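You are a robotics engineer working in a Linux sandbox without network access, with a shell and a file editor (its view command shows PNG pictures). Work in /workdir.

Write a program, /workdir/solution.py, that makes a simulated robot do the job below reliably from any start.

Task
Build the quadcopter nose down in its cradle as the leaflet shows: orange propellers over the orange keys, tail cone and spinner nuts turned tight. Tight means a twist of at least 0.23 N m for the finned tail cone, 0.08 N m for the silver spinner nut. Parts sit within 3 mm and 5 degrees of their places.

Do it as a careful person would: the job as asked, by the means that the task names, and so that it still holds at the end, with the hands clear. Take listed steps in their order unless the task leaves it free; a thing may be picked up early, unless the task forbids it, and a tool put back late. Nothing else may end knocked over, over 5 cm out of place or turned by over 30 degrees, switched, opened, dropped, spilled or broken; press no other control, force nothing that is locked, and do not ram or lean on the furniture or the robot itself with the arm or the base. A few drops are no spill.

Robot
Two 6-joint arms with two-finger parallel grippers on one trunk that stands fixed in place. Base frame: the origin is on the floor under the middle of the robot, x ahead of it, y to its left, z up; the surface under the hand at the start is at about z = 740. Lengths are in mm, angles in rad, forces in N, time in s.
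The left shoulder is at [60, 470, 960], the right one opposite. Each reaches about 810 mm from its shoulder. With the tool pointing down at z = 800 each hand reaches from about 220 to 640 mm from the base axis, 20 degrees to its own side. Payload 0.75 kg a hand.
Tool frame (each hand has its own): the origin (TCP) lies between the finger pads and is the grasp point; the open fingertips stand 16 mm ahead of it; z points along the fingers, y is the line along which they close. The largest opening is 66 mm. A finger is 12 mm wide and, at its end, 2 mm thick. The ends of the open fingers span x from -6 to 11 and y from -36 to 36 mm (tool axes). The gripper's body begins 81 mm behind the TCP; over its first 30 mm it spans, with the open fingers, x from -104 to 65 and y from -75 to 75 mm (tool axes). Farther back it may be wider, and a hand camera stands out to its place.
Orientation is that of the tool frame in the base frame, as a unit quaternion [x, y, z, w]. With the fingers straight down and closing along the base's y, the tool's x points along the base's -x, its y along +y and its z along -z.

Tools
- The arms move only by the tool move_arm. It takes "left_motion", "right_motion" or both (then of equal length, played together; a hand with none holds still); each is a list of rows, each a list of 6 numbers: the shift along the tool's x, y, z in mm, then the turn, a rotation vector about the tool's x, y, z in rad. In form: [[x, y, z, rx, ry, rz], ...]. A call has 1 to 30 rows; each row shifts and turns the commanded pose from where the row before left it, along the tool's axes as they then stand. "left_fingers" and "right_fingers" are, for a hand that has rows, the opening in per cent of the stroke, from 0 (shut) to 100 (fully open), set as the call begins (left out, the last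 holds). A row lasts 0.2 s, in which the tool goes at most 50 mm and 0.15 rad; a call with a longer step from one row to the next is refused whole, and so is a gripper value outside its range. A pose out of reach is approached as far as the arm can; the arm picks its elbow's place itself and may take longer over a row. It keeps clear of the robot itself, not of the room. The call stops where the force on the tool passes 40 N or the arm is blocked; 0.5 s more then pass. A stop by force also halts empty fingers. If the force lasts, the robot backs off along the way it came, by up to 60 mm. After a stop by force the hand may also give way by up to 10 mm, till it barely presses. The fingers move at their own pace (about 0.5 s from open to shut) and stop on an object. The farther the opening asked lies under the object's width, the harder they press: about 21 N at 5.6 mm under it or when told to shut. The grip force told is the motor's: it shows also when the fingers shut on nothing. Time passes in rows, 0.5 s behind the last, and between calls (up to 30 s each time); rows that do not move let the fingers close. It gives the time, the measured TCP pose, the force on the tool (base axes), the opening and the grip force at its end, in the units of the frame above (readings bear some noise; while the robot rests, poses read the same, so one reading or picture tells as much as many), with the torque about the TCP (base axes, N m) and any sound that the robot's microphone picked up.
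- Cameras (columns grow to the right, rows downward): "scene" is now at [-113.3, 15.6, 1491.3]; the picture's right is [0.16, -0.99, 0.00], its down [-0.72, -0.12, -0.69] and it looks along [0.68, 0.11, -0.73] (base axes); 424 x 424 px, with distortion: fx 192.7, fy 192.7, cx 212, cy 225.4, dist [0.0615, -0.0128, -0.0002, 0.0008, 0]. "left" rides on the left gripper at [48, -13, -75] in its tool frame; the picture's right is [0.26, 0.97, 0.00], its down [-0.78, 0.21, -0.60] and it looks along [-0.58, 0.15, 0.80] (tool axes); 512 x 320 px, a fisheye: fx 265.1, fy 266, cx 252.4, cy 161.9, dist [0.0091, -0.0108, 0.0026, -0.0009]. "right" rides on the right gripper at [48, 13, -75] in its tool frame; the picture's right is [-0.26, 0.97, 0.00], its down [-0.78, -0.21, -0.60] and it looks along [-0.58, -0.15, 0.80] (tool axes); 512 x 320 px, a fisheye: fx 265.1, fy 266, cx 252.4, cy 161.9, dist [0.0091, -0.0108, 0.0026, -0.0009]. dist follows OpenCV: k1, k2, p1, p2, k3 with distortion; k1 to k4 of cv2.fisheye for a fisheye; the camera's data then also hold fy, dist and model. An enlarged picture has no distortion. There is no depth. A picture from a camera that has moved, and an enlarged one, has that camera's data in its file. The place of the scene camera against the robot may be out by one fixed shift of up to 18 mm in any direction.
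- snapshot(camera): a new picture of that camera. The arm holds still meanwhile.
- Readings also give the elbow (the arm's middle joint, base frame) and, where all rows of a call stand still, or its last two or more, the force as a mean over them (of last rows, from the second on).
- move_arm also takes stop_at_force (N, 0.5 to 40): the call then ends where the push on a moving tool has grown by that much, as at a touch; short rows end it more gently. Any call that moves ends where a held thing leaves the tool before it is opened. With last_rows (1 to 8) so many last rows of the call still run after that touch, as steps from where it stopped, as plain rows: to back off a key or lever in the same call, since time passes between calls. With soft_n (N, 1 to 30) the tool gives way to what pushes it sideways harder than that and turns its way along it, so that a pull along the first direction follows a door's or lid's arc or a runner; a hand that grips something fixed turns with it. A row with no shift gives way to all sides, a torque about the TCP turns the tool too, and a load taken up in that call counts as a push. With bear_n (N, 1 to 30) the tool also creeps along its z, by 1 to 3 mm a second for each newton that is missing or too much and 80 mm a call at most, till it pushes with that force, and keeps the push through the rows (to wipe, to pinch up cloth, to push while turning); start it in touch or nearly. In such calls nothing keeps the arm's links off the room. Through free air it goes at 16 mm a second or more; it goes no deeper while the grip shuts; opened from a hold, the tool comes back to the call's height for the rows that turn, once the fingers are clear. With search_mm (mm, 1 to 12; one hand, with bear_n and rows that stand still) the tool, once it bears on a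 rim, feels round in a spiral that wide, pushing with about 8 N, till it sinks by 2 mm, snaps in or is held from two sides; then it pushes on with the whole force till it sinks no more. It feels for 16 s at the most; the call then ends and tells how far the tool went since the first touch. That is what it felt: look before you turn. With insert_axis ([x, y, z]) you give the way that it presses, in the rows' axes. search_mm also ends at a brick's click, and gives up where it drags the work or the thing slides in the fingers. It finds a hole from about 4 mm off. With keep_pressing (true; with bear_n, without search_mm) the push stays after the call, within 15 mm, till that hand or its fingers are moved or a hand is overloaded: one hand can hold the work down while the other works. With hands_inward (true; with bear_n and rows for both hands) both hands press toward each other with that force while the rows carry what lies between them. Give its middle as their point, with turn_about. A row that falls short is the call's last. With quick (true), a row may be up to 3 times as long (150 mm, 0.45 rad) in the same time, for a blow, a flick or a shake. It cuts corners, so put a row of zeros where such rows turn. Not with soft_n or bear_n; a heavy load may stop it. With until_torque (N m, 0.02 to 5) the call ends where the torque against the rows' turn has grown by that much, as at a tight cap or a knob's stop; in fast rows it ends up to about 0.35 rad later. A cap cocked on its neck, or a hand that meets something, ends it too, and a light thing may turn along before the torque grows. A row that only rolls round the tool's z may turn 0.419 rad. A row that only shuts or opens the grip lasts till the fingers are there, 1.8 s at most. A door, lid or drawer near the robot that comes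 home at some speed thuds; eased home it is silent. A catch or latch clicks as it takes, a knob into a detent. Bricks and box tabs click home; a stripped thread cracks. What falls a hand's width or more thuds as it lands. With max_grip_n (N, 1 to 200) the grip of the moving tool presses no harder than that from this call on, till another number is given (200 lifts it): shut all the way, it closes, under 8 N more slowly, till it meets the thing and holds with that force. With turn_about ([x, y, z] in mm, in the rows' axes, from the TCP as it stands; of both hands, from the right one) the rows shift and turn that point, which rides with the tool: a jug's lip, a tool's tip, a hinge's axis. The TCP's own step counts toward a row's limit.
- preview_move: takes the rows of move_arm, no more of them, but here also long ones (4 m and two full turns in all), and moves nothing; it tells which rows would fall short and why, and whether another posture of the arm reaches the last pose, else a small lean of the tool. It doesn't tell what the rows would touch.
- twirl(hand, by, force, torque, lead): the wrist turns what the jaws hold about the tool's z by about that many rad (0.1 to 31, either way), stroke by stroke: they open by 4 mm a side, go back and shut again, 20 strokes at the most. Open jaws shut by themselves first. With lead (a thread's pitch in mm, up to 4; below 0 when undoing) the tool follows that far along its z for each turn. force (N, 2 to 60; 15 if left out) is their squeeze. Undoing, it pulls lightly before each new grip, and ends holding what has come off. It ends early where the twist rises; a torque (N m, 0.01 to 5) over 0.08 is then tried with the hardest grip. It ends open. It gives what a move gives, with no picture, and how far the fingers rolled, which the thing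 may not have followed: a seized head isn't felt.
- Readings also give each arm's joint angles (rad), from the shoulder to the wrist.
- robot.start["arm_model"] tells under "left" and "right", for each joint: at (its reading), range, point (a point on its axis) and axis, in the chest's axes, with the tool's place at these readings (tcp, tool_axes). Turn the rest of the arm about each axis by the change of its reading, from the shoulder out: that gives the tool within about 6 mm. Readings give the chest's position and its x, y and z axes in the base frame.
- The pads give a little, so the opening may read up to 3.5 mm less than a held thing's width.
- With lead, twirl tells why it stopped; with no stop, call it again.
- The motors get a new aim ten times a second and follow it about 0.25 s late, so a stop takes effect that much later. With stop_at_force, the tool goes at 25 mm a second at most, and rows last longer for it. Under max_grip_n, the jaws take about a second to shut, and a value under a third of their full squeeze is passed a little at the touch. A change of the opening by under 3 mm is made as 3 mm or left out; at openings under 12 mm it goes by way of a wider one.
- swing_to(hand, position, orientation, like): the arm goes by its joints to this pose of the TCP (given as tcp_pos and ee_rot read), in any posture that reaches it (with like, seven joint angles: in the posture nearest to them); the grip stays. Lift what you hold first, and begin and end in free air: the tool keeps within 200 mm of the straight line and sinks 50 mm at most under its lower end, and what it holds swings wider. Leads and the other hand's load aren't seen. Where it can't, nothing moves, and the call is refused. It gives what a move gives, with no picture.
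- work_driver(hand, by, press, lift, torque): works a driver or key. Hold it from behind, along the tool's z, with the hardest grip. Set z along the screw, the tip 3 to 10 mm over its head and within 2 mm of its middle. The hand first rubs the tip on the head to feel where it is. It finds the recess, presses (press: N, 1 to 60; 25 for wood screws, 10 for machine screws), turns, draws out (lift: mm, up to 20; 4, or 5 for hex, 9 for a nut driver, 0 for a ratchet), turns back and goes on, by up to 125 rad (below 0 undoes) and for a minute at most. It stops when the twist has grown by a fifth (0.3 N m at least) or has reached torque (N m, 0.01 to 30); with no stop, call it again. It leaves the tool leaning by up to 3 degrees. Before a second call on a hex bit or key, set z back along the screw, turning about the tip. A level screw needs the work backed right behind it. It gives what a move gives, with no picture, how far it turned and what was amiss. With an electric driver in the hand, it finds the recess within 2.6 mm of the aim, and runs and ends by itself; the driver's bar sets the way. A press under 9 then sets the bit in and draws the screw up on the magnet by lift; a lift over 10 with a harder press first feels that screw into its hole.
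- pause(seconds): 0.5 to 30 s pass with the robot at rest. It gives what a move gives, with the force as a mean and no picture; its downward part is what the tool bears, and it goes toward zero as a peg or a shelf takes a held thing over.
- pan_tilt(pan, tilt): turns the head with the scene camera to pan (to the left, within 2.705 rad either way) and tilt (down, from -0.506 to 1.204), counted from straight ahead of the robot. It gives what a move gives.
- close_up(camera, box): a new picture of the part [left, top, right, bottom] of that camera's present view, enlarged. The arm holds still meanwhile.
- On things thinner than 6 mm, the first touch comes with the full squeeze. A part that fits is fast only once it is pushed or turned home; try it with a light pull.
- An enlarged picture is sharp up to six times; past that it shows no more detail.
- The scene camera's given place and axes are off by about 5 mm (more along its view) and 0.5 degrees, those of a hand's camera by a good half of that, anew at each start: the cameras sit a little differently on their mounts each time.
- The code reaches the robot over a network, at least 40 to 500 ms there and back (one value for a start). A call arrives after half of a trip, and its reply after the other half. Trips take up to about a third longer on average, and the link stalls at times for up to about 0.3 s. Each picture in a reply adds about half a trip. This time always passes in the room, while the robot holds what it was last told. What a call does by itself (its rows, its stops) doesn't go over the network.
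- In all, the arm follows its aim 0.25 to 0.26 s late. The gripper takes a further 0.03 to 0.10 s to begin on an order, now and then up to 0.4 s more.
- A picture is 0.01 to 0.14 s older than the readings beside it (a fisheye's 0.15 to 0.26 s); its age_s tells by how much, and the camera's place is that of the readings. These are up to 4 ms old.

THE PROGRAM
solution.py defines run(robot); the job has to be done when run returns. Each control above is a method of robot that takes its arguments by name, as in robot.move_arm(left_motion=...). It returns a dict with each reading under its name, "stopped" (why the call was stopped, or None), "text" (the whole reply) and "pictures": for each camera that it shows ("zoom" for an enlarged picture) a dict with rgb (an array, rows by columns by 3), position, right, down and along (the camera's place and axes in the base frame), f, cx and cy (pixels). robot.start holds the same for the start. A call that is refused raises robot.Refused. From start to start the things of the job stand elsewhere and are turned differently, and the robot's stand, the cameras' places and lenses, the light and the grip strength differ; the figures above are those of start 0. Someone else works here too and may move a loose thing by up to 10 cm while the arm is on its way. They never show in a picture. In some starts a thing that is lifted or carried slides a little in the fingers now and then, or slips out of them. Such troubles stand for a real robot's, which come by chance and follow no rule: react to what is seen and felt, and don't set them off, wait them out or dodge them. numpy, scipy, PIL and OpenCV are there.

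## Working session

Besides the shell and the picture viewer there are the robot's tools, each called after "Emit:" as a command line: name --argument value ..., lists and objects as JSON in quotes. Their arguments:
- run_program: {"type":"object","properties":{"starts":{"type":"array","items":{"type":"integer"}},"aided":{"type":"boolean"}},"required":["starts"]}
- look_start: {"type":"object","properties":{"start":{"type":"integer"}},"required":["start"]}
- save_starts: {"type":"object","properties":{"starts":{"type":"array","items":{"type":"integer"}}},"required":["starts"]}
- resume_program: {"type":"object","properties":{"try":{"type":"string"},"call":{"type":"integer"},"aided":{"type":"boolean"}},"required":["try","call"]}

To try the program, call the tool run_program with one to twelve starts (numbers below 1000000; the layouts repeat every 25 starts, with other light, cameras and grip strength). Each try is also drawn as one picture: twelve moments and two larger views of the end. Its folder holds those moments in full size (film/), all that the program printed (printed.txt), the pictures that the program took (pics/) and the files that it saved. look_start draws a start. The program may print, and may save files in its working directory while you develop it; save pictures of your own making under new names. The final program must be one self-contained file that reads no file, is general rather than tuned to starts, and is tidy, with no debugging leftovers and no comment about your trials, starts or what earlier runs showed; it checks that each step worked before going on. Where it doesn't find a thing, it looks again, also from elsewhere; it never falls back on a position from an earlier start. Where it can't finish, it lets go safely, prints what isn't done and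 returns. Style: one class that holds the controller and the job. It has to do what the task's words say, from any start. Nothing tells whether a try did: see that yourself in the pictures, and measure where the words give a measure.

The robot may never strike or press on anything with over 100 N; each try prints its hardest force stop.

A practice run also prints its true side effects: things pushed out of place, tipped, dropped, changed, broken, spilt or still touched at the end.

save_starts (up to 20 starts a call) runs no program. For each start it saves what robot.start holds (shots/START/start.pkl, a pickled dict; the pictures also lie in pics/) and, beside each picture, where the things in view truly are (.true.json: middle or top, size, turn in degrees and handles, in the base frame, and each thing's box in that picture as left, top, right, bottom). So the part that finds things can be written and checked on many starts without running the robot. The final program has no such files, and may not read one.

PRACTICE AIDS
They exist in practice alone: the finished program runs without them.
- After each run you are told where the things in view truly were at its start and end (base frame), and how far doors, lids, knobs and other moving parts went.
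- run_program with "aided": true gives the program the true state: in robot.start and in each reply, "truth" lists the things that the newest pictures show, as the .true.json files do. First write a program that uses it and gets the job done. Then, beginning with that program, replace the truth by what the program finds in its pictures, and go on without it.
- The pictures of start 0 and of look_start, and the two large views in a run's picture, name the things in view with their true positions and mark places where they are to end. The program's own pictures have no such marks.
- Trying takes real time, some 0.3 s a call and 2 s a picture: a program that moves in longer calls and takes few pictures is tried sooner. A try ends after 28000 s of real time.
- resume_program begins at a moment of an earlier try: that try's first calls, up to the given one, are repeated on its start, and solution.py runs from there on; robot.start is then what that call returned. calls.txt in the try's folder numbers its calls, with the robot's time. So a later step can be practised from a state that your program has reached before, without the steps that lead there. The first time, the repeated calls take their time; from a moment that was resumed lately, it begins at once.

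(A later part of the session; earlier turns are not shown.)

```bash
cd /workdir; cat src/k_screw.py src/l_job.py
```

```text
    # ---- turning

    def swing(self, arm, T, track, start, end, wait=0, drift=0 * Z, **options):
        """Swings the tool round the axis of T from one heading of a track to another, after `wait` rows for the fingers."""
        shares = np.r_[np.zeros(wait), eased(np.linalg.norm(gap(track(start), track(end))[3:]) / 0.12)]
        tools = pose(p=np.outer(shares, drift)) @ T @ track(start + (end - start) * shares)
        path = inverse(arm.hand, tools @ inv(arm.pose))
        if (np.isinf(self.strain(arm, path, GIVE + 0.03)).any()
                or np.abs(np.diff(path, axis=0, prepend=[self.joints(arm)])).max() > 1):
            raise Setback(f"the {arm.hand} arm does not reach")
        return self.follow(arm, path, **options)

    @staticmethod
    def thread_left(seat):
        """By how much the part has yet to be turned till it is home."""
        return 2 * np.pi * KINDS[seat.kind].drop / KINDS[seat.kind].pitch - seat.turned

    def first_turn(self, arm, seat):
        """Starts the held part on its thread."""
        self.park(self.other(arm))
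        T, headings = self.seat_pose(seat), np.arange(0, -0.75, -0.1)
        grasp = inv(T) @ self.where(arm)
        costs = self.hold_costs(arm, T @ pose(rz(headings)) @ grasp, round(arm.grip_width), 0, self.obstacles(but=[arm.held]))
        end = headings[np.isfinite(np.maximum.accumulate(costs[1:])).sum()]
        self.swing(arm, T @ shift(0, 0, end * KINDS[seat.kind].pitch / (2 * np.pi) - 0.7), about_z(grasp), 0, end, free=False)

    def twist_cone(self, seat):
        """Grips the cone between its fins and turns it on. Tells whether it stayed behind the hand, as a tight one does."""
        thing, grasps, lead = seat.part, grasps_of("cone"), KINDS["cone"].pitch / (2 * np.pi)
        left = max(self.thread_left(seat), 0)
        angles = np.arange(0, left + 0.45, 0.13)[:16]
        costs = np.maximum.accumulate(self.options(thing, self.where(thing) @ pose(rz(-angles)), self.obstacles(but=[thing]), 0, 15),
                                      axis=1) + np.where(grasps.costs < LOOSE, grasps.costs, np.inf)
        worth = (5 * angles - 20 * (angles < 0.2))[:, None, None] - costs - self.rng.uniform(0, 0.3 * self.setbacks, costs.shape)
        if np.isinf(worth.max()):
            raise Setback("no hand can turn the cone")
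        side, last, turn, number = np.unravel_index(worth.argmax(), worth.shape)
        arm, angle, behind = self.arms[side], 0, 0
        self.park(self.other(arm))
        self.grip(arm, thing, turn, number)
        self.shaken(thing)
        self.look(arm.camera, thing, self.base(seat))
        T, before = self.seat_pose(seat), self.where(thing)
        grasp = inv(T) @ self.where(arm)
        while angle < angles[last] and behind < 0.06:
            by = min(max(left - 0.17 - angle, 0.05), angles[last] - angle + 0.01)
            self.swing(arm, T @ shift(0, 0, -lead * min(angle + by, left)), about_z(grasp), -angle, -angle - by, free=False)
            angle += by
            thing.pose = thing.pose @ pose(rz(-by), (0, 0, -lead * by))
            self.loosen(thing, spread(0.3, (0.3, 0.3, 2 + 10 * by)))
            self.shaken(self.base(seat))
            if not self.look(arm.camera, thing, slack=spread(1, (1, 1, 10))):
                break
            behind = wrap(angle + gap(before, self.where(thing))[5])
            self.say(f'   twist {57.3 * angle:.1f} behind {57.3 * behind:.1f}', self.last[arm.hand + '_wrist_torque'], arm.opening)  # DEV
        self.set_fingers(arm, STROKE)
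        self.back_off(arm)
        return behind >= 0.06

    def screw_cone(self, seat):
        """Turns the cone till it stops, and sees that it is down and has come to the end of its thread."""
        stopped = False
        for tried in range(10):
            height = self.gauge(seat, 0.3).height
            seat.turned = -gap(self.seat_pose(seat), self.where(seat.part))[5]
            if stopped and height < 2 and self.thread_left(seat) < 0.1 * tried:
                return
            if height > KINDS["cone"].drop + 2:
                self.press(seat)
            else:
                stopped = self.twist_cone(seat)
        raise Setback("the cone does not get tight")

    def best_arc(self, seat):
        """The hand, the track and the range of headings that turn a nut best in one stroke, and a heading in that range
        at which the hand can come and go."""
        T, best, pace = self.seat_pose(seat, 1), SimpleNamespace(worth=0), np.radians(2.5)
        obstacles = self.obstacles(but=[each.part for each in self.seats if each.on is seat.on])
        lengths = np.arange(64)
        runs = (np.arange(144)[:, None] + lengths) % 144

        @functools.cache
        def ease(side, tilt, roll):
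            arm = self.arms[side]
            q = inverse(arm.hand, T @ nut_grasps(pace * np.arange(144), tilt, roll))
            eases = (np.isfinite(self.strain(arm, q)) * (np.abs(q - np.roll(q, 1, 0)).max(1) < 0.2)
                     * np.interp(q[:, 2] - arm.errors[2] - STRETCHED, (0, 0.01, 0.12, 0.3), (0, 0.15, 0.6, 1)))
            eases[eases > 0] *= np.interp(self.clearance(arm, q[eases > 0], obstacles, 8, NUT_OPENING), (1, 3, 8), (0, 0.15, 1))
            return eases

        for (tilt, rock, roll), (side, arm) in itertools.product(NUT_HOLDS, enumerate(self.arms)):
            if (rock or roll) and best.worth > 0.3:
                break
            last, middle, first = eases = [ease(side, tilt + k * rock, -k * roll) for k in (-1, 0, 1)]
            worth = np.min([np.minimum.accumulate(np.max(eases, 0)[runs], 1), last[runs[:, 0 * lengths]],
                            middle[runs[:, lengths // 2]], first[runs]], axis=0) * (lengths > 1)
            turns = pace * lengths + np.radians(2 * roll) * np.cos(np.radians(tilt))
            worth *= (np.maximum(turns - NUT_SLACK, turns / 20) * (1 - abs(tilt) / 190) * (1 - abs(rock) / 70 - roll / 30)
                      * self.rng.uniform(0.9 ** self.setbacks, 1))
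            if worth.max() > best.worth:
                end, length = pace * np.array(np.unravel_index(worth.argmax(), worth.shape))
                track, gates = nut_track(end, length, tilt, rock, roll), end + length * np.linspace(0, 1, 13)
                backed = inverse(arm.hand, T @ track(gates) @ shift(0, 0, -28))
                spare, strain = self.clearance(arm, backed, obstacles, 14, NUT_OPENING), self.strain(arm, backed)
                if np.isfinite((merits := np.where(spare > 1, spare - 3 * strain, -np.inf)).max()):
                    best = SimpleNamespace(worth=worth.max(), arm=arm, track=track, end=end, start=end + length,
                                           gate=gates[merits.argmax()])
                    best.hold = tilt, rock, roll  # DEV
        if not best.worth:
            raise Setback("no hand can turn the nut")
        return best

    def nut_axis(self, seat):
        """Where the nut should stand by the count of its turns."""
        return self.seat_pose(seat, KINDS["nut"].pitch / (2 * np.pi) * max(self.thread_left(seat), 0))

    def stroke(self, seat, arc, start, end, look):
        """Takes the open fingers back to `start`, and turns the nut from there; it also draws the craft to the middle
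        of its play. Gives by how much the hand turned, how wide the nut is between the fingers, and the wrist's torque."""
        arm, nut, wing = arc.arm, seat.part, self.base(seat)
        self.swing(arm, self.nut_axis(seat), arc.track, arc.heading, start, 2, opening=NUT_OPENING)
        if look:
            self.reset(nut, wing, inv(self.where(wing)) @ self.nut_axis(seat), spread((0.2, 0.2, 0.7), (1, 1, 0.1)))
            self.shaken(wing)
            if [self.look(arm.camera, each) for each in (wing, nut)] == [False, False]:
                raise Setback("the nut is not seen on its motor")
        self.settle(arm, self.nut_axis(seat) @ arc.track(start), (PAD_X, 0, 13), 1.6)
        arc.heading, before, astray = end, self.where(arm), (self.seat_pose(seat) - self.ideal_pose(seat))[:3, 3]
        reply = self.swing(arm, shift(0, 0, -0.7) @ self.nut_axis(seat), arc.track, start, end, 3,
                           np.clip(-astray / 2, -1.5, 1.5) - 0.5 * Z, opening=0, free=False)
        self.say(f'   stroke {57.3 * self.thread_left(seat):.0f}', (self.where(arm) - self.nut_axis(seat) @ arc.track(end))[:3, 3], arm.opening, self.last[arm.hand + '_wrist_torque'], self.spied('nut', self.middle(nut)), 'astray', astray)  # DEV
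        if not 11.5 < arm.opening < 18:
            raise Setback("the fingers missed the nut")
        turn = np.angle(complex(*before[:2, 1]) / complex(*self.where(arm)[:2, 1]))
        return max(turn - 0.01, 0.03), arm.opening, reply[arm.hand + "_wrist_torque"][2]

    def twist_nut(self, seat):
        """Runs the nut down its thread, and goes on in short strokes till it stands still while the fingers slide round it.

        The nut has eight flats, so its width between the fingers changes from stroke to stroke while it turns. A width
        that stays means a tight nut if the wrist feels a load or the fingers end off the flats; else the strokes
        may be too short to get past the flats."""
        arc, strokes, running, recent, early = self.best_arc(seat), [], [], [], False
        arm, arc.heading = arc.arm, arc.gate
        self.say('arc', arm.hand, arc.hold, np.degrees([arc.start, arc.end, arc.gate]), np.degrees(seat.turned))  # DEV
        self.park(self.other(arm))
        self.reach(arm, self.nut_axis(seat) @ arc.track(arc.gate) @ shift(0, 0, -28), NUT_OPENING)
        self.look(arm.camera, self.base(seat), seat.part)
        self.slide(arm, self.nut_axis(seat) @ arc.track(arc.gate))
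        stalls = 0
        while (left := self.thread_left(seat)) > -3 * np.pi:
            headings = np.linspace(arc.end, arc.start, 30)
            elbows = inverse(arm.hand, self.nut_axis(seat) @ arc.track(headings))[:, 2] - arm.errors[2]
            headings = headings[elbows > STRETCHED - 0.03]
            if len(headings) < 10 or stalls > 6:
                raise Setback(f"the {arm.hand} hand does not turn the nut")
            length = min(max(left - 1.5, 0.6), np.ptp(headings))
            start, end = headings[0] + length * np.array([0.7 if left < 0 and len(strokes) % 3 == 0 else 1, 0.35 * early])
            turn, width, twist = stroke = self.stroke(seat, arc, start, end, len(strokes) % 3 == 0)
            strokes.append(stroke)
            running += [twist] if left > 2.5 else []
            recent = recent[-6:] + [stroke] if turn < 0.7 else []
            seat.turned += turn
            self.setbacks *= len(strokes) != 20
            turns, widths, twists = np.reshape(recent, (-1, 3)).T
            if len(recent) == 7 and np.ptp(widths) < 0.5:
                felt = len(running) > 3 and np.median(twists) > np.median(running[-12:]) + 0.055
                self.say('   still', felt, widths, twists, min(each[1] for each in strokes))  # DEV
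                if not felt and widths.min() < min(each[1] for each in strokes) + 0.25:
                    seat.turned -= turns.sum()
                    recent, early, stalls = [], left < 0 and not early, stalls + 1
                elif left < 0:
                    break
        self.swing(arm, self.nut_axis(seat), arc.track, arc.heading, arc.gate, 2, opening=NUT_OPENING)
        self.back_off(arm, 28)

    def screw_nut(self, seat):
        """Turns the nut tight; while it is seen to stand above its seat, the count of its turns is put back."""
        part = KINDS["nut"]
        self.gauge(seat, 0.3)
        for _ in range(4):
            self.twist_nut(seat)
            if any((height := self.gauge(seat, 0.25).height) < 1.3 for _ in range(2)):
                return
            seat.turned = 2 * np.pi * max(part.drop - height, 0) / part.pitch
        raise Setback("the nut does not get tight")

    def spied(self, *details):   # DEV
        pass   # DEV

    # ---- the job

    def add_seat(self, kind, on, T):
        self.seats.append(SimpleNamespace(number=len(self.seats), kind=kind, on=on, pose=T, part=None, done=False))
        return self.seats[-1]

    def lay_out(self):
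        """The seats of all parts, each on the one that bears it. The fuselage's keys lie along its x."""
        body = self.add_seat("fuselage", None, shift(0, 0, 184.3))
        for k in range(4):
            wing = self.add_seat("wing", body, pose(rz(k * np.pi / 2)) @ shift(105.1, 0, 0))
            self.add_seat("white propeller" if k % 2 else "orange propeller", wing, shift(0, 0, 18.1))
            self.add_seat("nut", wing, shift(0, 0, 24.9))
        for kind, z in (("pack", -70), ("controller", -8), ("cone", 0)):
            self.add_seat(kind, body, shift(0, 0, z))

    def next_seat(self):
        """In the leaflet's order; within a step the farthest first, while nothing stands before it."""
        def rank(seat):
            spot = self.seat_pose(seat)[:3, 3]
            return STEPS[seat.kind], seat.part is None, -np.linalg.norm(spot - shoulder(self.nearest_arm(spot).hand))

        return min((seat for seat in self.seats if not seat.done), key=rank, default=None)

    def ghost(self, seat):
        return shape_of(*KINDS[seat.kind].model), self.seat_pose(seat)

    def prospects(self, thing, *seats):
        """The obstacles among which the part will lie when its step has come and those seats are taken, too."""
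        step_number = STEPS[thing.kind]
        return self.obstacles(but=[thing, *(each for each in self.lying() if STEPS[each.kind] < step_number)],
                              ghosts=[self.ghost(seat) for seat in self.seats
                                      if seat.part is None and (STEPS[seat.kind] < step_number or seat in seats)])

    def choose(self, seat):
        """The part for the seat: the one in hand, else the one that the growing craft would bar most."""
        parts = [thing for thing in self.named(seat.kind) if not thing.fitted]
        if not parts:
            raise Setback(f"no {seat.kind} is found")
        for thing in filter(self.holder, parts):
            return thing
        costs = np.array([self.pick_costs(thing, fine=0).min() for thing in parts])
        if np.isinf(costs.min()):
            return self.uncover(parts, seat)
        if seat.kind == "wing":
            wings = [each for each in self.seats if each.kind == "wing"]
            later = np.array([self.pick_costs(thing, self.prospects(thing, *wings)).min() for thing in parts])
            costs -= 2 * (later - costs.clip(0, 20)).clip(0, 5)
        return parts[(costs + self.rng.uniform(0, 0.1 + 1.5 * self.setbacks, len(parts))).argmin()]

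    def uncover(self, parts, seat):
        """Moves away a neighbour that keeps the hands from one of the parts, and gives that part."""
        for thing, neighbour in sorted(itertools.product(parts, self.lying()),
                                       key=lambda pair: np.linalg.norm(self.middle(pair[0]) - self.middle(pair[1])))[:10]:
            if (neighbour is not thing and np.isfinite(self.pick_costs(neighbour).min())
                    and np.isfinite(self.pick_costs(thing, self.obstacles(but=[thing, neighbour])).min())):
                self.move_aside(neighbour, self.prospects(neighbour, seat))
                return thing
        return self.rng.choice(parts)

    def clear_site(self, seat, chosen):
        """Moves away the parts that lie in the seat's way, or that no hand would get at under the craft."""
        shape, T = self.ghost(seat)
        for thing in self.lying():
            if thing is not chosen and thing.moves < 3:
                obstacles = self.prospects(thing, seat)
                later = self.pick_costs(thing, obstacles).min()
                in_way = room(shape, T[None], gather([(thing.shape, self.where(thing))]), 8)[0] < 8
                if in_way or later > 4 and later > self.pick_costs(thing, fine=0).min() + 2.5:
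                    thing.moves += 1
                    self.move_aside(thing, obstacles)

    def install(self, seat):
        for arm in self.arms:
            if arm.held and (arm.held.kind != seat.kind or seat.part):
                self.move_aside(arm.held, self.prospects(arm.held, seat))
        if seat.part is None:
            thing = self.choose(seat)
            if STEPS[seat.kind] <= STEPS["wing"] and not self.holder(thing):
                self.clear_site(seat, thing)
            self.fit(thing, seat)
        {"cone": self.screw_cone, "nut": self.screw_nut}.get(seat.kind, self.secure)(seat)
        seat.done = True

    def forget(self, thing):
        """Gives a part up for lost; it will be sought, first where it was."""
        self.hint = self.middle(thing)
        self.attach(thing, None)
        self.things.remove(thing)

    def note_loss(self, arm):
        """The hand has lost its part. If that was over its seat, it may be in it."""
        thing, seat = arm.held, self.next_seat()
        arm.held = None
        if seat and seat.kind == thing.kind and seat.part is None:
            stand = self.standing(thing, seat)
            if stand.off < 8 and stand.height < KINDS[seat.kind].stroke + KINDS[seat.kind].hover + 10:
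                return self.take_seat(thing, seat)
        self.forget(thing)

    def withdraw(self, arm):
        """Takes the hand out of whatever it was doing."""
        arm.way = []
        for _ in range(3 if arm.held else 1):
            if arm.held and arm.opening < arm.grip_width - 3:
                self.note_loss(arm)
            if arm.held is None and arm.squeeze > 5:
                self.set_fingers(arm, min(arm.opening + SPARE, STROKE))
            if self.clearance(arm, self.joints(arm)[None], self.obstacles(arm), 8, arm.opening, self.load(arm)) < 8:
                with contextlib.suppress(Setback):
                    self.lift(arm) if arm.held else self.back_off(arm, 30)

    def recover(self):
        """After a setback: clears the hands, and makes sure anew of where everything is."""
        arms = sorted(self.arms, key=lambda arm: arm.held is not None)
        for arm in arms:
            self.withdraw(arm)
        for arm in arms:
            if arm.held is None:
                self.park(arm)
            elif self.check_hold(arm) is False and not self.look(arm.camera, arm.held, slack=9 * self.slip(arm)):
                if not self.look(self.scene, arm.held, slack=9 * self.slip(arm)) and arm.grip_width < 6:
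                    self.note_loss(arm)
        for thing in self.lying():
            if self.look(self.scene, thing, slack=spread(3, 6)) is False:
                thing.sure = False
        if any(map(self.missing, PARTS)):
            self.scan_table()
        self.take_stock()

    def look_over(self):
        """Sees that the parts on the outside are still in their seats; the others are to be done again."""
        for arm in self.arms:
            self.park(arm)
        for seat in self.seats:
            if seat.kind not in ("pack", "controller"):
                self.shaken(seat.part)
                if self.look(self.scene, seat.part) is False:
                    seat.done = self.gauge(seat).height < 2.5

    def attempt(self, task):
        """Does a task, anew after setbacks."""
        self.setbacks = 0
        while self.setbacks < 10 and self.patience:
            try:
                if self.setbacks and self.seats:
                    self.recover()
                return task()
            except (Setback, self.robot.Refused, ValueError) as error:
                print(f"Setback: {error}.")
                self.troubled(error)  # DEV
                self.setbacks, self.patience = self.setbacks + 1, self.patience - 1
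        raise Setback("too many setbacks")

    def troubled(self, error):   # DEV
        pass   # DEV

    def advance(self):
        if seat := self.next_seat():
            self.say('SEAT', seat.number, seat.kind, self.seat_pose(seat)[:3, 3])  # DEV
            self.install(seat)
        if self.next_seat() is None:
            self.look_over()

    def leave(self):
        """Puts down what the hands hold, and takes them clear."""
        for _, arm in itertools.product(range(3), self.arms):
            with contextlib.suppress(Setback, self.robot.Refused, ValueError):
                self.withdraw(arm)
                if arm.held:
                    self.move_aside(arm.held, self.obstacles(but=[arm.held]))
                self.park(arm)

    def build(self):
        try:
            self.attempt(self.get_ready)
            self.lay_out()
            for _ in range(3 * len(self.seats)):
                if self.next_seat():
                    self.attempt(self.advance)
        except Setback as error:
            print(f"Giving up: {error}.")
        self.leave()
        undone = [seat.kind for seat in self.seats if not seat.done] if self.seats else ["the whole craft"]
        print(f"Not done: {', '.join(undone)}." if undone else "The quadcopter is built.")


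def run(robot):
    Builder(robot).build()
```

```bash
cd /workdir; cat src/g_move.py src/h_plan.py
```

```text
    # ---- moving

    def call(self, name, **arguments):
        reply = getattr(self.robot, name)(**arguments)
        self.take_readings(reply)
        return reply

    def aims(self, arm, q):
        """The joint angles that the robot has to be told for these true ones, but for friction."""
        read = q - self.error_slopes(arm, q) @ arm.errors
        return read - SAG * weight_torques(arm.hand, read)

    def anchor(self, arm, lost=False):
        """Makes the commanded pose a known one, where the arm stands."""
        q = self.aims(arm, self.joints(arm))
        T = forward(arm.hand, q)
        try:
            self.call("swing_to", hand=arm.hand, position=T[:3, 3].tolist(),
                      orientation=Rotation.from_matrix(T[:3, :3]).as_quat().tolist(), like=np.insert(q, 2, 0).tolist())
        except self.robot.Refused:
            T = T if lost else arm.command
        arm.command = T

    def send(self, arm, aims, opening=None, **options):
        """Takes the commanded pose through these poses, one to a row."""
        rows = []
        for T in aims:
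            for left in range(int(stride(gap(arm.command, T)) / 46) + 1, 0, -1):
                rows.append(gap(arm.command, T) / left)
                arm.command = arm.command @ step(rows[-1])
        if opening is not None:
            options[arm.hand + "_fingers"] = float(np.clip(100 * opening / STROKE, 0, 100))
        for first in range(0, len(rows), 30):
            motion = {arm.hand + "_motion": np.round(rows[first:first + 30], 9).tolist()}
            reply = self.call("move_arm", **motion, **options)
            if reply["stopped"]:
                self.anchor(arm, lost=True)
                raise Setback(f"the {arm.hand} arm was stopped: {reply['stopped']}")
        return reply

    def follow(self, arm, path, opening=None, free=True, **options):
        """Moves through true joint angles, one to a row, and aims beyond them by the joints' sag and friction.

        In free air it learns how far each joint's aim has to lead, either way, from the miss that shows at the tool."""
        path = np.array(path)
        ways = np.clip(np.diff(path, axis=0, prepend=[self.joints(arm)]) / 0.0006, -1, 1)
        shares = np.stack([1 - ways, 1 + ways], 1) / 2
        aims = self.aims(arm, path) + (shares * arm.leads).sum(1)
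        reply = self.send(arm, forward(arm.hand, aims), opening, **options)
        J = jacobian(arm.hand, path[-1], self.where(arm)[:3, 3]) * np.repeat((1, 200), 3)[:, None]
        miss = np.linalg.solve(J.T @ J + 40 ** 2 * np.eye(6), J.T @ J @ (path[-1] - self.joints(arm)))
        if free and np.abs(miss).max() > 0.02:
            self.anchor(arm)
            arm.leads -= arm.leads.mean(0) / 2
        elif free and aims[-1, 2] > STRETCHED:
            arm.leads += miss * (0.1 + 0.25 * shares[-1] * np.abs(ways[-1]))
            half = np.clip((arm.leads[1] - arm.leads[0]) / 2, 0.5 * FRICTION, 1.6 * FRICTION)
            arm.leads = np.clip(0.97 * arm.leads.mean(0), -0.012, 0.012) + [-half, half]
        return reply

    def nudge(self, arm, by, rows=2):
        """Shifts the aim by a vector of the base frame; rows that do not turn keep the tool best on its line."""
        self.send(arm, [pose(p=by * k / rows) @ arm.command for k in range(1, rows + 1)])

    def set_fingers(self, arm, opening, **options):
        return self.call("move_arm", **{arm.hand + "_motion": [[0] * 6],
                                        arm.hand + "_fingers": float(np.clip(100 * opening / STROKE, 0, 100))}, **options)

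    def strain(self, arm, q, give=0.0):
        """A cost for postures near the joints' limits; beyond them by more than `give` it is infinite."""
        read = q - arm.errors[:6]
        spare = np.minimum(read - LOWEST, HIGHEST - read)
        cost = np.clip(1 - spare / 0.3, 0, 1) ** 2 @ (1, 1, 2.5, 1, 1, 1) + np.abs(q) @ (0, 0, 0, 0.15, 0, 0.08)
        return np.where(spare.min(-1) > -give, cost, np.inf)

    def obstacles(self, arm=None, but=(), ghosts=()):
        """The skins of the things, but for some, and of the ghosts; for an arm also the other arm's and its way's, and not its load's."""
        bodies = [(thing.shape, self.where(thing)) for thing in self.things if thing not in [*but, arm and arm.held]]
        for q in (None, *self.other(arm).way) if arm else ():
            bodies += self.bodies(self.other(arm), q)
        return gather([*bodies, *ghosts, (shape_of(stand_model), np.eye(4))])

    def margin(self, arm):
        """The clearance for free moves, which is wider while the arm's errors are little known."""
        J = self.slopes(arm)[:3]
        return 14 + 2.5 * np.sqrt(np.linalg.eigvalsh(J @ self.P @ J.T)[-1])

    def clearance(self, arm, q, obstacles, enough, opening, load=None, floor=TABLE):
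        """How far the gripper, the forearm and the load (shape, pose in the hand) stay from table and obstacles."""
        T, points, axes = chain(arm.hand, q)
        forearm = pose(np.stack([axes[:, 1], np.cross(SIDE[arm.hand] * axes[:, 3], axes[:, 1]),
                                 SIDE[arm.hand] * axes[:, 3]], 2), points[:, 2])
        bodies = [(fingers_shape(round(max(opening, 0))), T), (shape_of(palm_model, SIDE[arm.hand]), T),
                  (shape_of(link_model, 290, 38), forearm)] + ([(load[0], T @ load[1])] if load else [])
        bracket = apply(inv(forearm) @ T, (-88, 0, -135))
        out = np.where((bracket[:, 2] < 290) & (np.hypot(bracket[:, 0], bracket[:, 1]) < 80), -1.0, enough)
        for shape, poses in bodies:
            out = np.minimum(out, (poses[:, 2, :3] @ shape.corners.T).min(1) + poses[:, 2, 3] - floor)
        for shape, poses in bodies:
            out[out > 0] = np.minimum(out[out > 0], room(shape, poses[out > 0], obstacles, enough))
        return out

    def apart(self, arm, q, postures, first=0):
        """Whether the robot, which goes by the angles that it is told, takes the arm to be clear of the other one's
        bodies, from the `first` on, in all those postures."""
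        other = self.other(arm)
        bodies = [body for each in postures for body in self.bodies(other, self.aims(other, each))[first:]]
        return self.clearance(arm, self.aims(arm, q), gather(bodies), 22, STROKE, floor=0) >= 22

    @staticmethod
    def load(arm):
        return arm.held and (arm.held.shape, arm.held.pose)

    def route(self, arm, goal, opening, care):
        """A clear path of joint angles to the goal, by a road map whose roads are checked as they are needed."""
        obstacles, margin = self.obstacles(arm), care * self.margin(arm)
        clear = functools.partial(self.clearance, arm, obstacles=obstacles, enough=margin, opening=opening,
                                  load=self.load(arm))
        ends = np.array([self.joints(arm), goal])
        end_poses, end_room = forward(arm.hand, ends), clear(ends)

        def snag(a, b):
            q = np.linspace(a, b, 4 + int(np.abs(b - a) @ (600, 600, 450, 200, 200, 110) / 14))
            away = cdist(forward(arm.hand, q)[:, :3, 3], end_poses[:, :3, 3])
            needed = np.minimum(margin, (np.minimum(end_room, margin) - 1.5 + 0.08 * away).min(1))
            for first in (2, 0, 1, 3):
                if (lack := needed[first::4] - clear(q[first::4])).max() > 0:
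                    return q[first::4][lack.argmax()]
            return None

        if np.isinf(self.strain(arm, goal, GIVE)):
            return None
        if snag(*ends) is None:
            return ends
        raised = [shift(0, 0, up) @ T @ shift(0, 0, -back) for T in end_poses
                  for up, back in itertools.product((0, 40, 90, 160, 240), (0, 50, 110))]
        raised += [shift(*aside, up) @ T for T in end_poses for up, far in ((0, 45), (10, 100), (170, 100))
                   for aside in circle(far, 0, 8)[:, :2]]
        drawn_in = [q - (outward, back, -back / 2, 0, 0, 0) for q in ends
                    for outward, back in itertools.product((0.25, 0.6), (0, 0.35, 0.7))]
        between = ends[0] + self.rng.uniform(0, 1, (90, 1)) * (ends[1] - ends[0])
        stops = np.vstack([inverse(arm.hand, np.array(raised)), drawn_in,
                           between + self.rng.normal(size=(90, 6)) * 0.3 - (0.1, 0.3, 0.2, 0, 0, 0)])
        stops = stops[np.isfinite(self.strain(arm, stops))]
        stops = np.vstack([ends, stops[clear(stops) >= min(margin, end_room.min() + 5)]])
        scale, checked = np.array([3, 3, 2, 1, 1, 0.7]), set()
        spans = cdist(stops * scale, stops * scale) + 1e-6
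        lengths = spans ** 1.1 + 0.25
        for _ in range(round(100 / care)):
            before, way = dijkstra(lengths, indices=1, return_predecessors=True)[1], [0]
            while way[-1] > 1 or len(way) == 1:
                way.append(before[way[-1]])
            if way[-1] < 0:
                return None
            for a, b in zip(way, way[1:]):
                if (a, b) not in checked and (q := snag(stops[a], stops[b])) is not None:
                    squares = np.square((stops - q) * scale).sum(1)[:, None]
                    along = (squares - squares.T + spans ** 2) / (2 * spans)
                    passing = squares - along ** 2 + (along - along.clip(0, spans)) ** 2
                    lengths += 0.5 * np.exp(-passing / 0.15) * (lengths > 0)      # roads that pass near by are suspect
                    lengths[a, b] = lengths[b, a] = 0
                    break
                checked.add((a, b))
            else:
                return stops[way]
        return None

    def travel(self, arm, goal, opening=None, care=1.0):
        """Goes to a posture through free air, gently at the ends and corners. Tells whether there was a way."""
        corners = self.route(arm, goal, max(arm.opening, opening or 0), care)
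        if corners is None:
            return False
        path = []
        for a, b in zip(corners, corners[1:]):
            poses = forward(arm.hand, np.linspace(a, b, 9))
            length = max(sum(stride(gap(A, B)) for A, B in zip(poses, poses[1:])), 230 * np.abs(b - a).max())
            path.extend(a + (b - a) * eased(length / 38)[:, None])
        self.follow(arm, path, opening)
        return True

    def slide(self, arm, T, speed=8.0, **options):
        """Takes the tool straight to a pose, by so many mm a row."""
        start = self.where(arm)
        v = gap(start, T)
        shares = np.linspace(0, 1, 2 + int(stride(v) / speed))[1:]
        path = inverse(arm.hand, np.array([start @ step(v * share) for share in shares]) @ inv(arm.pose))
        if np.linalg.norm(v[3:]) > 0.45 or np.isinf(self.strain(arm, path, GIVE + 0.03)).any():
            raise Setback(f"the {arm.hand} arm does not reach")
        return self.follow(arm, path, **options)

    def settle(self, arm, T, point, within):
        """Corrects the tool's pose till a point that rides with it stands, seen from above, where T puts it.

        Shoulder and elbow move in jerks, so small corrections are left to the other joints."""
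        for left in range(3, -1, -1):
            q, now = self.joints(arm), self.where(arm)
            miss = np.r_[apply(T, point) - apply(now, point), rlog(T[:3, :3] @ now[:3, :3].T)]
            if np.hypot(*miss[:2]) < within and abs(miss[2]) < 1.2 + within and np.linalg.norm(miss[3:]) < 0.015 + 0.007 * within:
                return True
            weights = 1 / np.array([0.1, 0.1, 0.6, 0.008, 0.008, 0.008])
            J, best = jacobian(arm.hand, q, apply(now, point)) * weights[:, None], np.inf
            for moving in ([0, 3, 4, 5], [0, 1, 3, 4, 5], [0, 2, 3, 4, 5], [0, 1, 2, 3, 4, 5]):
                turn = np.linalg.solve(J[:, moving].T @ J[:, moving] + 1e4 * np.eye(len(moving)), J[:, moving].T @ (miss * weights))
                cost = np.sum((J[:, moving] @ turn - miss * weights) ** 2) + 2.5 * len(moving)
                if cost < best:
                    best, change = cost, np.eye(6)[:, moving] @ turn
            if left:
                self.follow(arm, [q + change])
        return False

    def park(self, arm):
        rest = inverse(arm.hand, aim((270, -430 * SIDE[arm.hand], 1120), (0.25, 0, -1), -X))
        if np.abs(self.joints(arm) - rest).max() > 0.15 and not any(self.travel(arm, rest, care=care) for care in CARES):
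            raise Setback(f"the {arm.hand} arm finds no way to its rest")

    # ---- planning grasps

    @staticmethod
    def pivoting(kind, grasps, poses):
        """A cost for the torque about the closing line that the part's weight has at these poses of it."""
        lever = np.cross(grasps[..., :3, 1], KINDS[kind].weight - apply(grasps, (PAD_X, 0, 10)))
        return np.abs((lever * poses[..., 2, :3]).sum(-1)) / 25

    def hold_costs(self, arm, tools, widths, rise, obstacles, fine=5):
        """What it costs to close or open the fingers at these poses, to back off from them and to rise by `rise`.

        The `fine` is added where room or reach barely suffice."""
        heights = np.linspace(rise, 0, int(np.ceil(rise / 20)), endpoint=False)
        stations = inverse(arm.hand, np.array([*(tools @ shift(0, 0, -back) for back in (0, 20, 45)),
                                               *(shift(0, 0, height) @ tools for height in heights)]))
        strains, widths = self.strain(arm, stations, GIVE), np.broadcast_to(widths, len(tools))
        barely = np.isinf(self.strain(arm, stations)).any(0)
        cost = 0.6 * strains[0] + 0.4 * strains.max(0) + np.interp(tools[:, 2, 2], (-1, 0, 1), (0, 0.6, 3.5))
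        cost[np.abs(stations - stations[0]).max((0, 2)) > 1.2] = np.inf
        for width, (q, needed) in itertools.product(np.unique(widths), zip(stations, (0.5, 3, 6, *(0.5 + heights / 15).clip(0, 4)))):
            i = np.flatnonzero(np.isfinite(cost) & (widths == width))
            if len(i):
                spare = self.clearance(arm, q[i], obstacles, 7, min(width + SPARE, STROKE))
                cost[i] += np.where(spare > needed / 2 - 1, 1.5 * (1 - spare / 7) ** 2, np.inf)
                barely[i] |= spare < needed
        return cost + fine * barely

    def options(self, thing, poses, obstacles, rise=LIFT, fine=5):
        """The costs (arms, poses, turns, grasps of a sector) of holding the part at each of the poses."""
        grasps, poses = grasps_of(thing.kind), poses[:, None, None]
        tools = poses @ grasps.poses
        widths = np.broadcast_to(grasps.widths, tools.shape[:3]).ravel()
        costs = [self.hold_costs(arm, tools.reshape(-1, 4, 4), widths, rise, obstacles, fine) for arm in self.arms]
        return np.reshape(costs, (2, *tools.shape[:3])) + self.pivoting(thing.kind, grasps.poses, poses)

    def pick_costs(self, thing, obstacles=None, fine=5):
        """The costs (arms, turns, grasps of a sector) of picking the part up."""
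        obstacles = self.obstacles(but=[thing]) if obstacles is None else obstacles
        return self.options(thing, self.where(thing)[None], obstacles, fine=fine)[:, 0] + grasps_of(thing.kind).costs

    def seat_costs(self, thing, seat):
        """The costs (arms, grasps of a sector) of fitting the part."""
        part, costs = KINDS[thing.kind], grasps_of(thing.kind).costs
        poses = self.seat_pose(seat, part.drop) @ pose(rz(np.arange(part.spins // len(part.turns)) * 2 * np.pi / part.spins))
        holds = self.options(thing, poses, self.obstacles(but=[thing]), part.stroke - part.drop + part.hover)
        return np.where(costs < LOOSE, holds.min((1, 2)) + costs, np.inf)

    def free_places(self, thing, count, obstacles):
        """Poses in which the part would rest on the table or the tray, apart from all else and mostly between the arms."""
        spots = self.ground(np.c_[self.rng.uniform(245, 600, 2000), self.rng.normal(0, 220, 2000)])
        part, reach = KINDS[thing.kind], thing.shape.radius
        around = np.vstack([obstacles[:, 0], self.obstacles(but=[thing])[:, 0]])
        around = around[around[:, 2] > TABLE + TRAY[2] + 3]
        level = np.all([self.ground(spots + aside)[:, 2] == spots[:, 2] for aside in circle(reach + 6, 0, 8)], axis=0)
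        apart = cdist(spots[:, :2], around[:, :2]).min(1)
        spots = spots[level & (apart > reach + 22) & self.on_table(spots, reach + 30)][:count]
        rests = np.array([resting(thing.kind, down) for down in part.rests[:part.stable]])
        return pose(rz(self.rng.uniform(0, 2 * np.pi, len(spots))), spots) @ self.rng.choice(rests, len(spots))

    def relay(self, thing, final, obstacles):
        """Places to put the part down in between, what the rest of the way costs from each, and what it costs from
        each grasp of each arm, given the `final` costs of these."""
        grasps = grasps_of(thing.kind)
        places = self.free_places(thing, np.clip(25000 // grasps.poses[..., 0, 0].size, 25, 150), obstacles)
        holds = self.options(thing, places, obstacles).min(2)
        costs = np.minimum(final[::-1].min(1, keepdims=True) + 7, 25)
        for _ in range(2):
            onward = (holds + (np.minimum(final, costs) + grasps.costs)[:, None]).min((0, 2), initial=np.inf) + 2
            costs = (holds + onward[:, None]).min(1, initial=np.inf)
        return SimpleNamespace(places=places, onward=onward, costs=costs)

    def best_place(self, arm, relay):
        """The cost and the pose of the best of the relay's places for the part, as the hand holds it."""
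        thing, turns = arm.held, KINDS[arm.held.kind].turns
        poses = (relay.places[:, None] @ turns).reshape(-1, 4, 4)
        costs = (self.hold_costs(arm, poses @ inv(thing.pose), round(arm.grip_width), LIFT, self.obstacles(but=[thing]), 1)
                 + np.repeat(relay.onward, len(turns)))
        return (costs.min(), poses[costs.argmin()]) if len(poses) else (np.inf, None)

    def exchange(self, giver, thing, first, width, costs):
        """The best handover from the grasp `first` to a grasp of the other hand, given those grasps' costs.

        Gives its cost, the giver's posture, and the new grasp's turn and number."""
        taker, grasps, best = self.other(giver), grasps_of(thing.kind), SimpleNamespace(cost=np.inf)
        turns, numbers = np.indices(grasps.poses.shape[:2]).reshape(2, -1)
        cost = (costs[numbers] + grasps.costs[numbers] + 1.5 * (1 + grasps.poses[turns, numbers, :3, 2] @ first[:3, 2])
                + self.rng.uniform(0, 0.4 * self.setbacks, len(numbers)))
        i = np.argsort(cost + self.rng.uniform(0, 0.7, len(cost)))[:min(np.isfinite(cost).sum(), 300)]
        hand = gather([(shape, first @ shift(0, 0, -back)) for back in (0, 25)
                       for shape in (fingers_shape(round(width)), fingers_shape(round(min(width + SPARE, STROKE))),
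                                     shape_of(palm_model, SIDE[giver.hand]))])
        for back, w in itertools.product((0, 25), np.unique(grasps.widths)):
            j = i[(grasps.widths[numbers[i]] == w) & np.isfinite(cost[i])]
            poses = grasps.poses[turns[j], numbers[j]] @ shift(0, 0, -back)
            spare = np.min([room(fingers_shape(round(opening)), poses, hand, 12) for opening in (w, min(w + SPARE, STROKE))]
                           + [room(shape_of(palm_model, SIDE[taker.hand]), poses, hand, 22) - 10], axis=0)
            cost[j] += np.where(spare > 4.5, (1 - spare / 12) ** 2, np.inf)
        i = i[np.argsort(cost[i])[:min(np.isfinite(cost[i]).sum(), 30)]]
        if not len(i):
            return best
        around, spots = self.obstacles(but=[thing]), self.rng.uniform((280, -170, 900), (480, 170, 1130), (5000, 3))
        spots = spots[cdist(spots, around[around[:, 0, 2] > 800, 0]).min(1) > 90 + thing.shape.radius][:2500]
        places = pose(Rotation.random(len(spots), self.rng).as_matrix(), spots) @ pose(p=-thing.shape.middle)

        def costs_at(arm, grasp):
            q = inverse(arm.hand, np.array([places @ grasp, places @ grasp @ shift(0, 0, -70)]))
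            return q.swapaxes(0, 1), np.where(np.abs(q[0] - q[1]).max(-1) < 0.9,
                                              self.strain(arm, q).max(0) + self.pivoting(thing.kind, grasp, places), np.inf)

        q1, cost1 = costs_at(giver, first)
        places, q1, cost1 = (a[np.isfinite(cost1)] for a in (places, q1, cost1 + 0.002 * (spots[:, 2] - 1000)))
        q2, cost2 = map(np.array, zip(*(costs_at(taker, grasps.poses[turns[k], numbers[k]]) for k in i)))
        total = cost[i, None] + cost1 + cost2
        k, p = np.unravel_index(np.argsort(total, axis=None)[:min(np.isfinite(total).sum(), 200)], total.shape)
        clear = np.min([self.clearance(arm, q[:, backed], around, 30, STROKE) for backed in (0, 1)
                        for arm, q in ((giver, q1[p]), (taker, q2[k, p]))], axis=0)
        for k, p in zip(k[clear >= 30][:15], p[clear >= 30]):
            if all(self.clearance(arm, q, gather(self.bodies(self.other(arm), others[0])[2:]), 20, STROKE).min() >= 20
                   and self.apart(arm, q, others[:1], 2).all()
                   for arm, q, others in ((taker, q2[k, p], q1[p]), (giver, q1[p], q2[k, p]))):
                return SimpleNamespace(cost=total[k, p], posture=q1[p, 0], turn=turns[i[k]], number=numbers[i[k]])
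        return best
```

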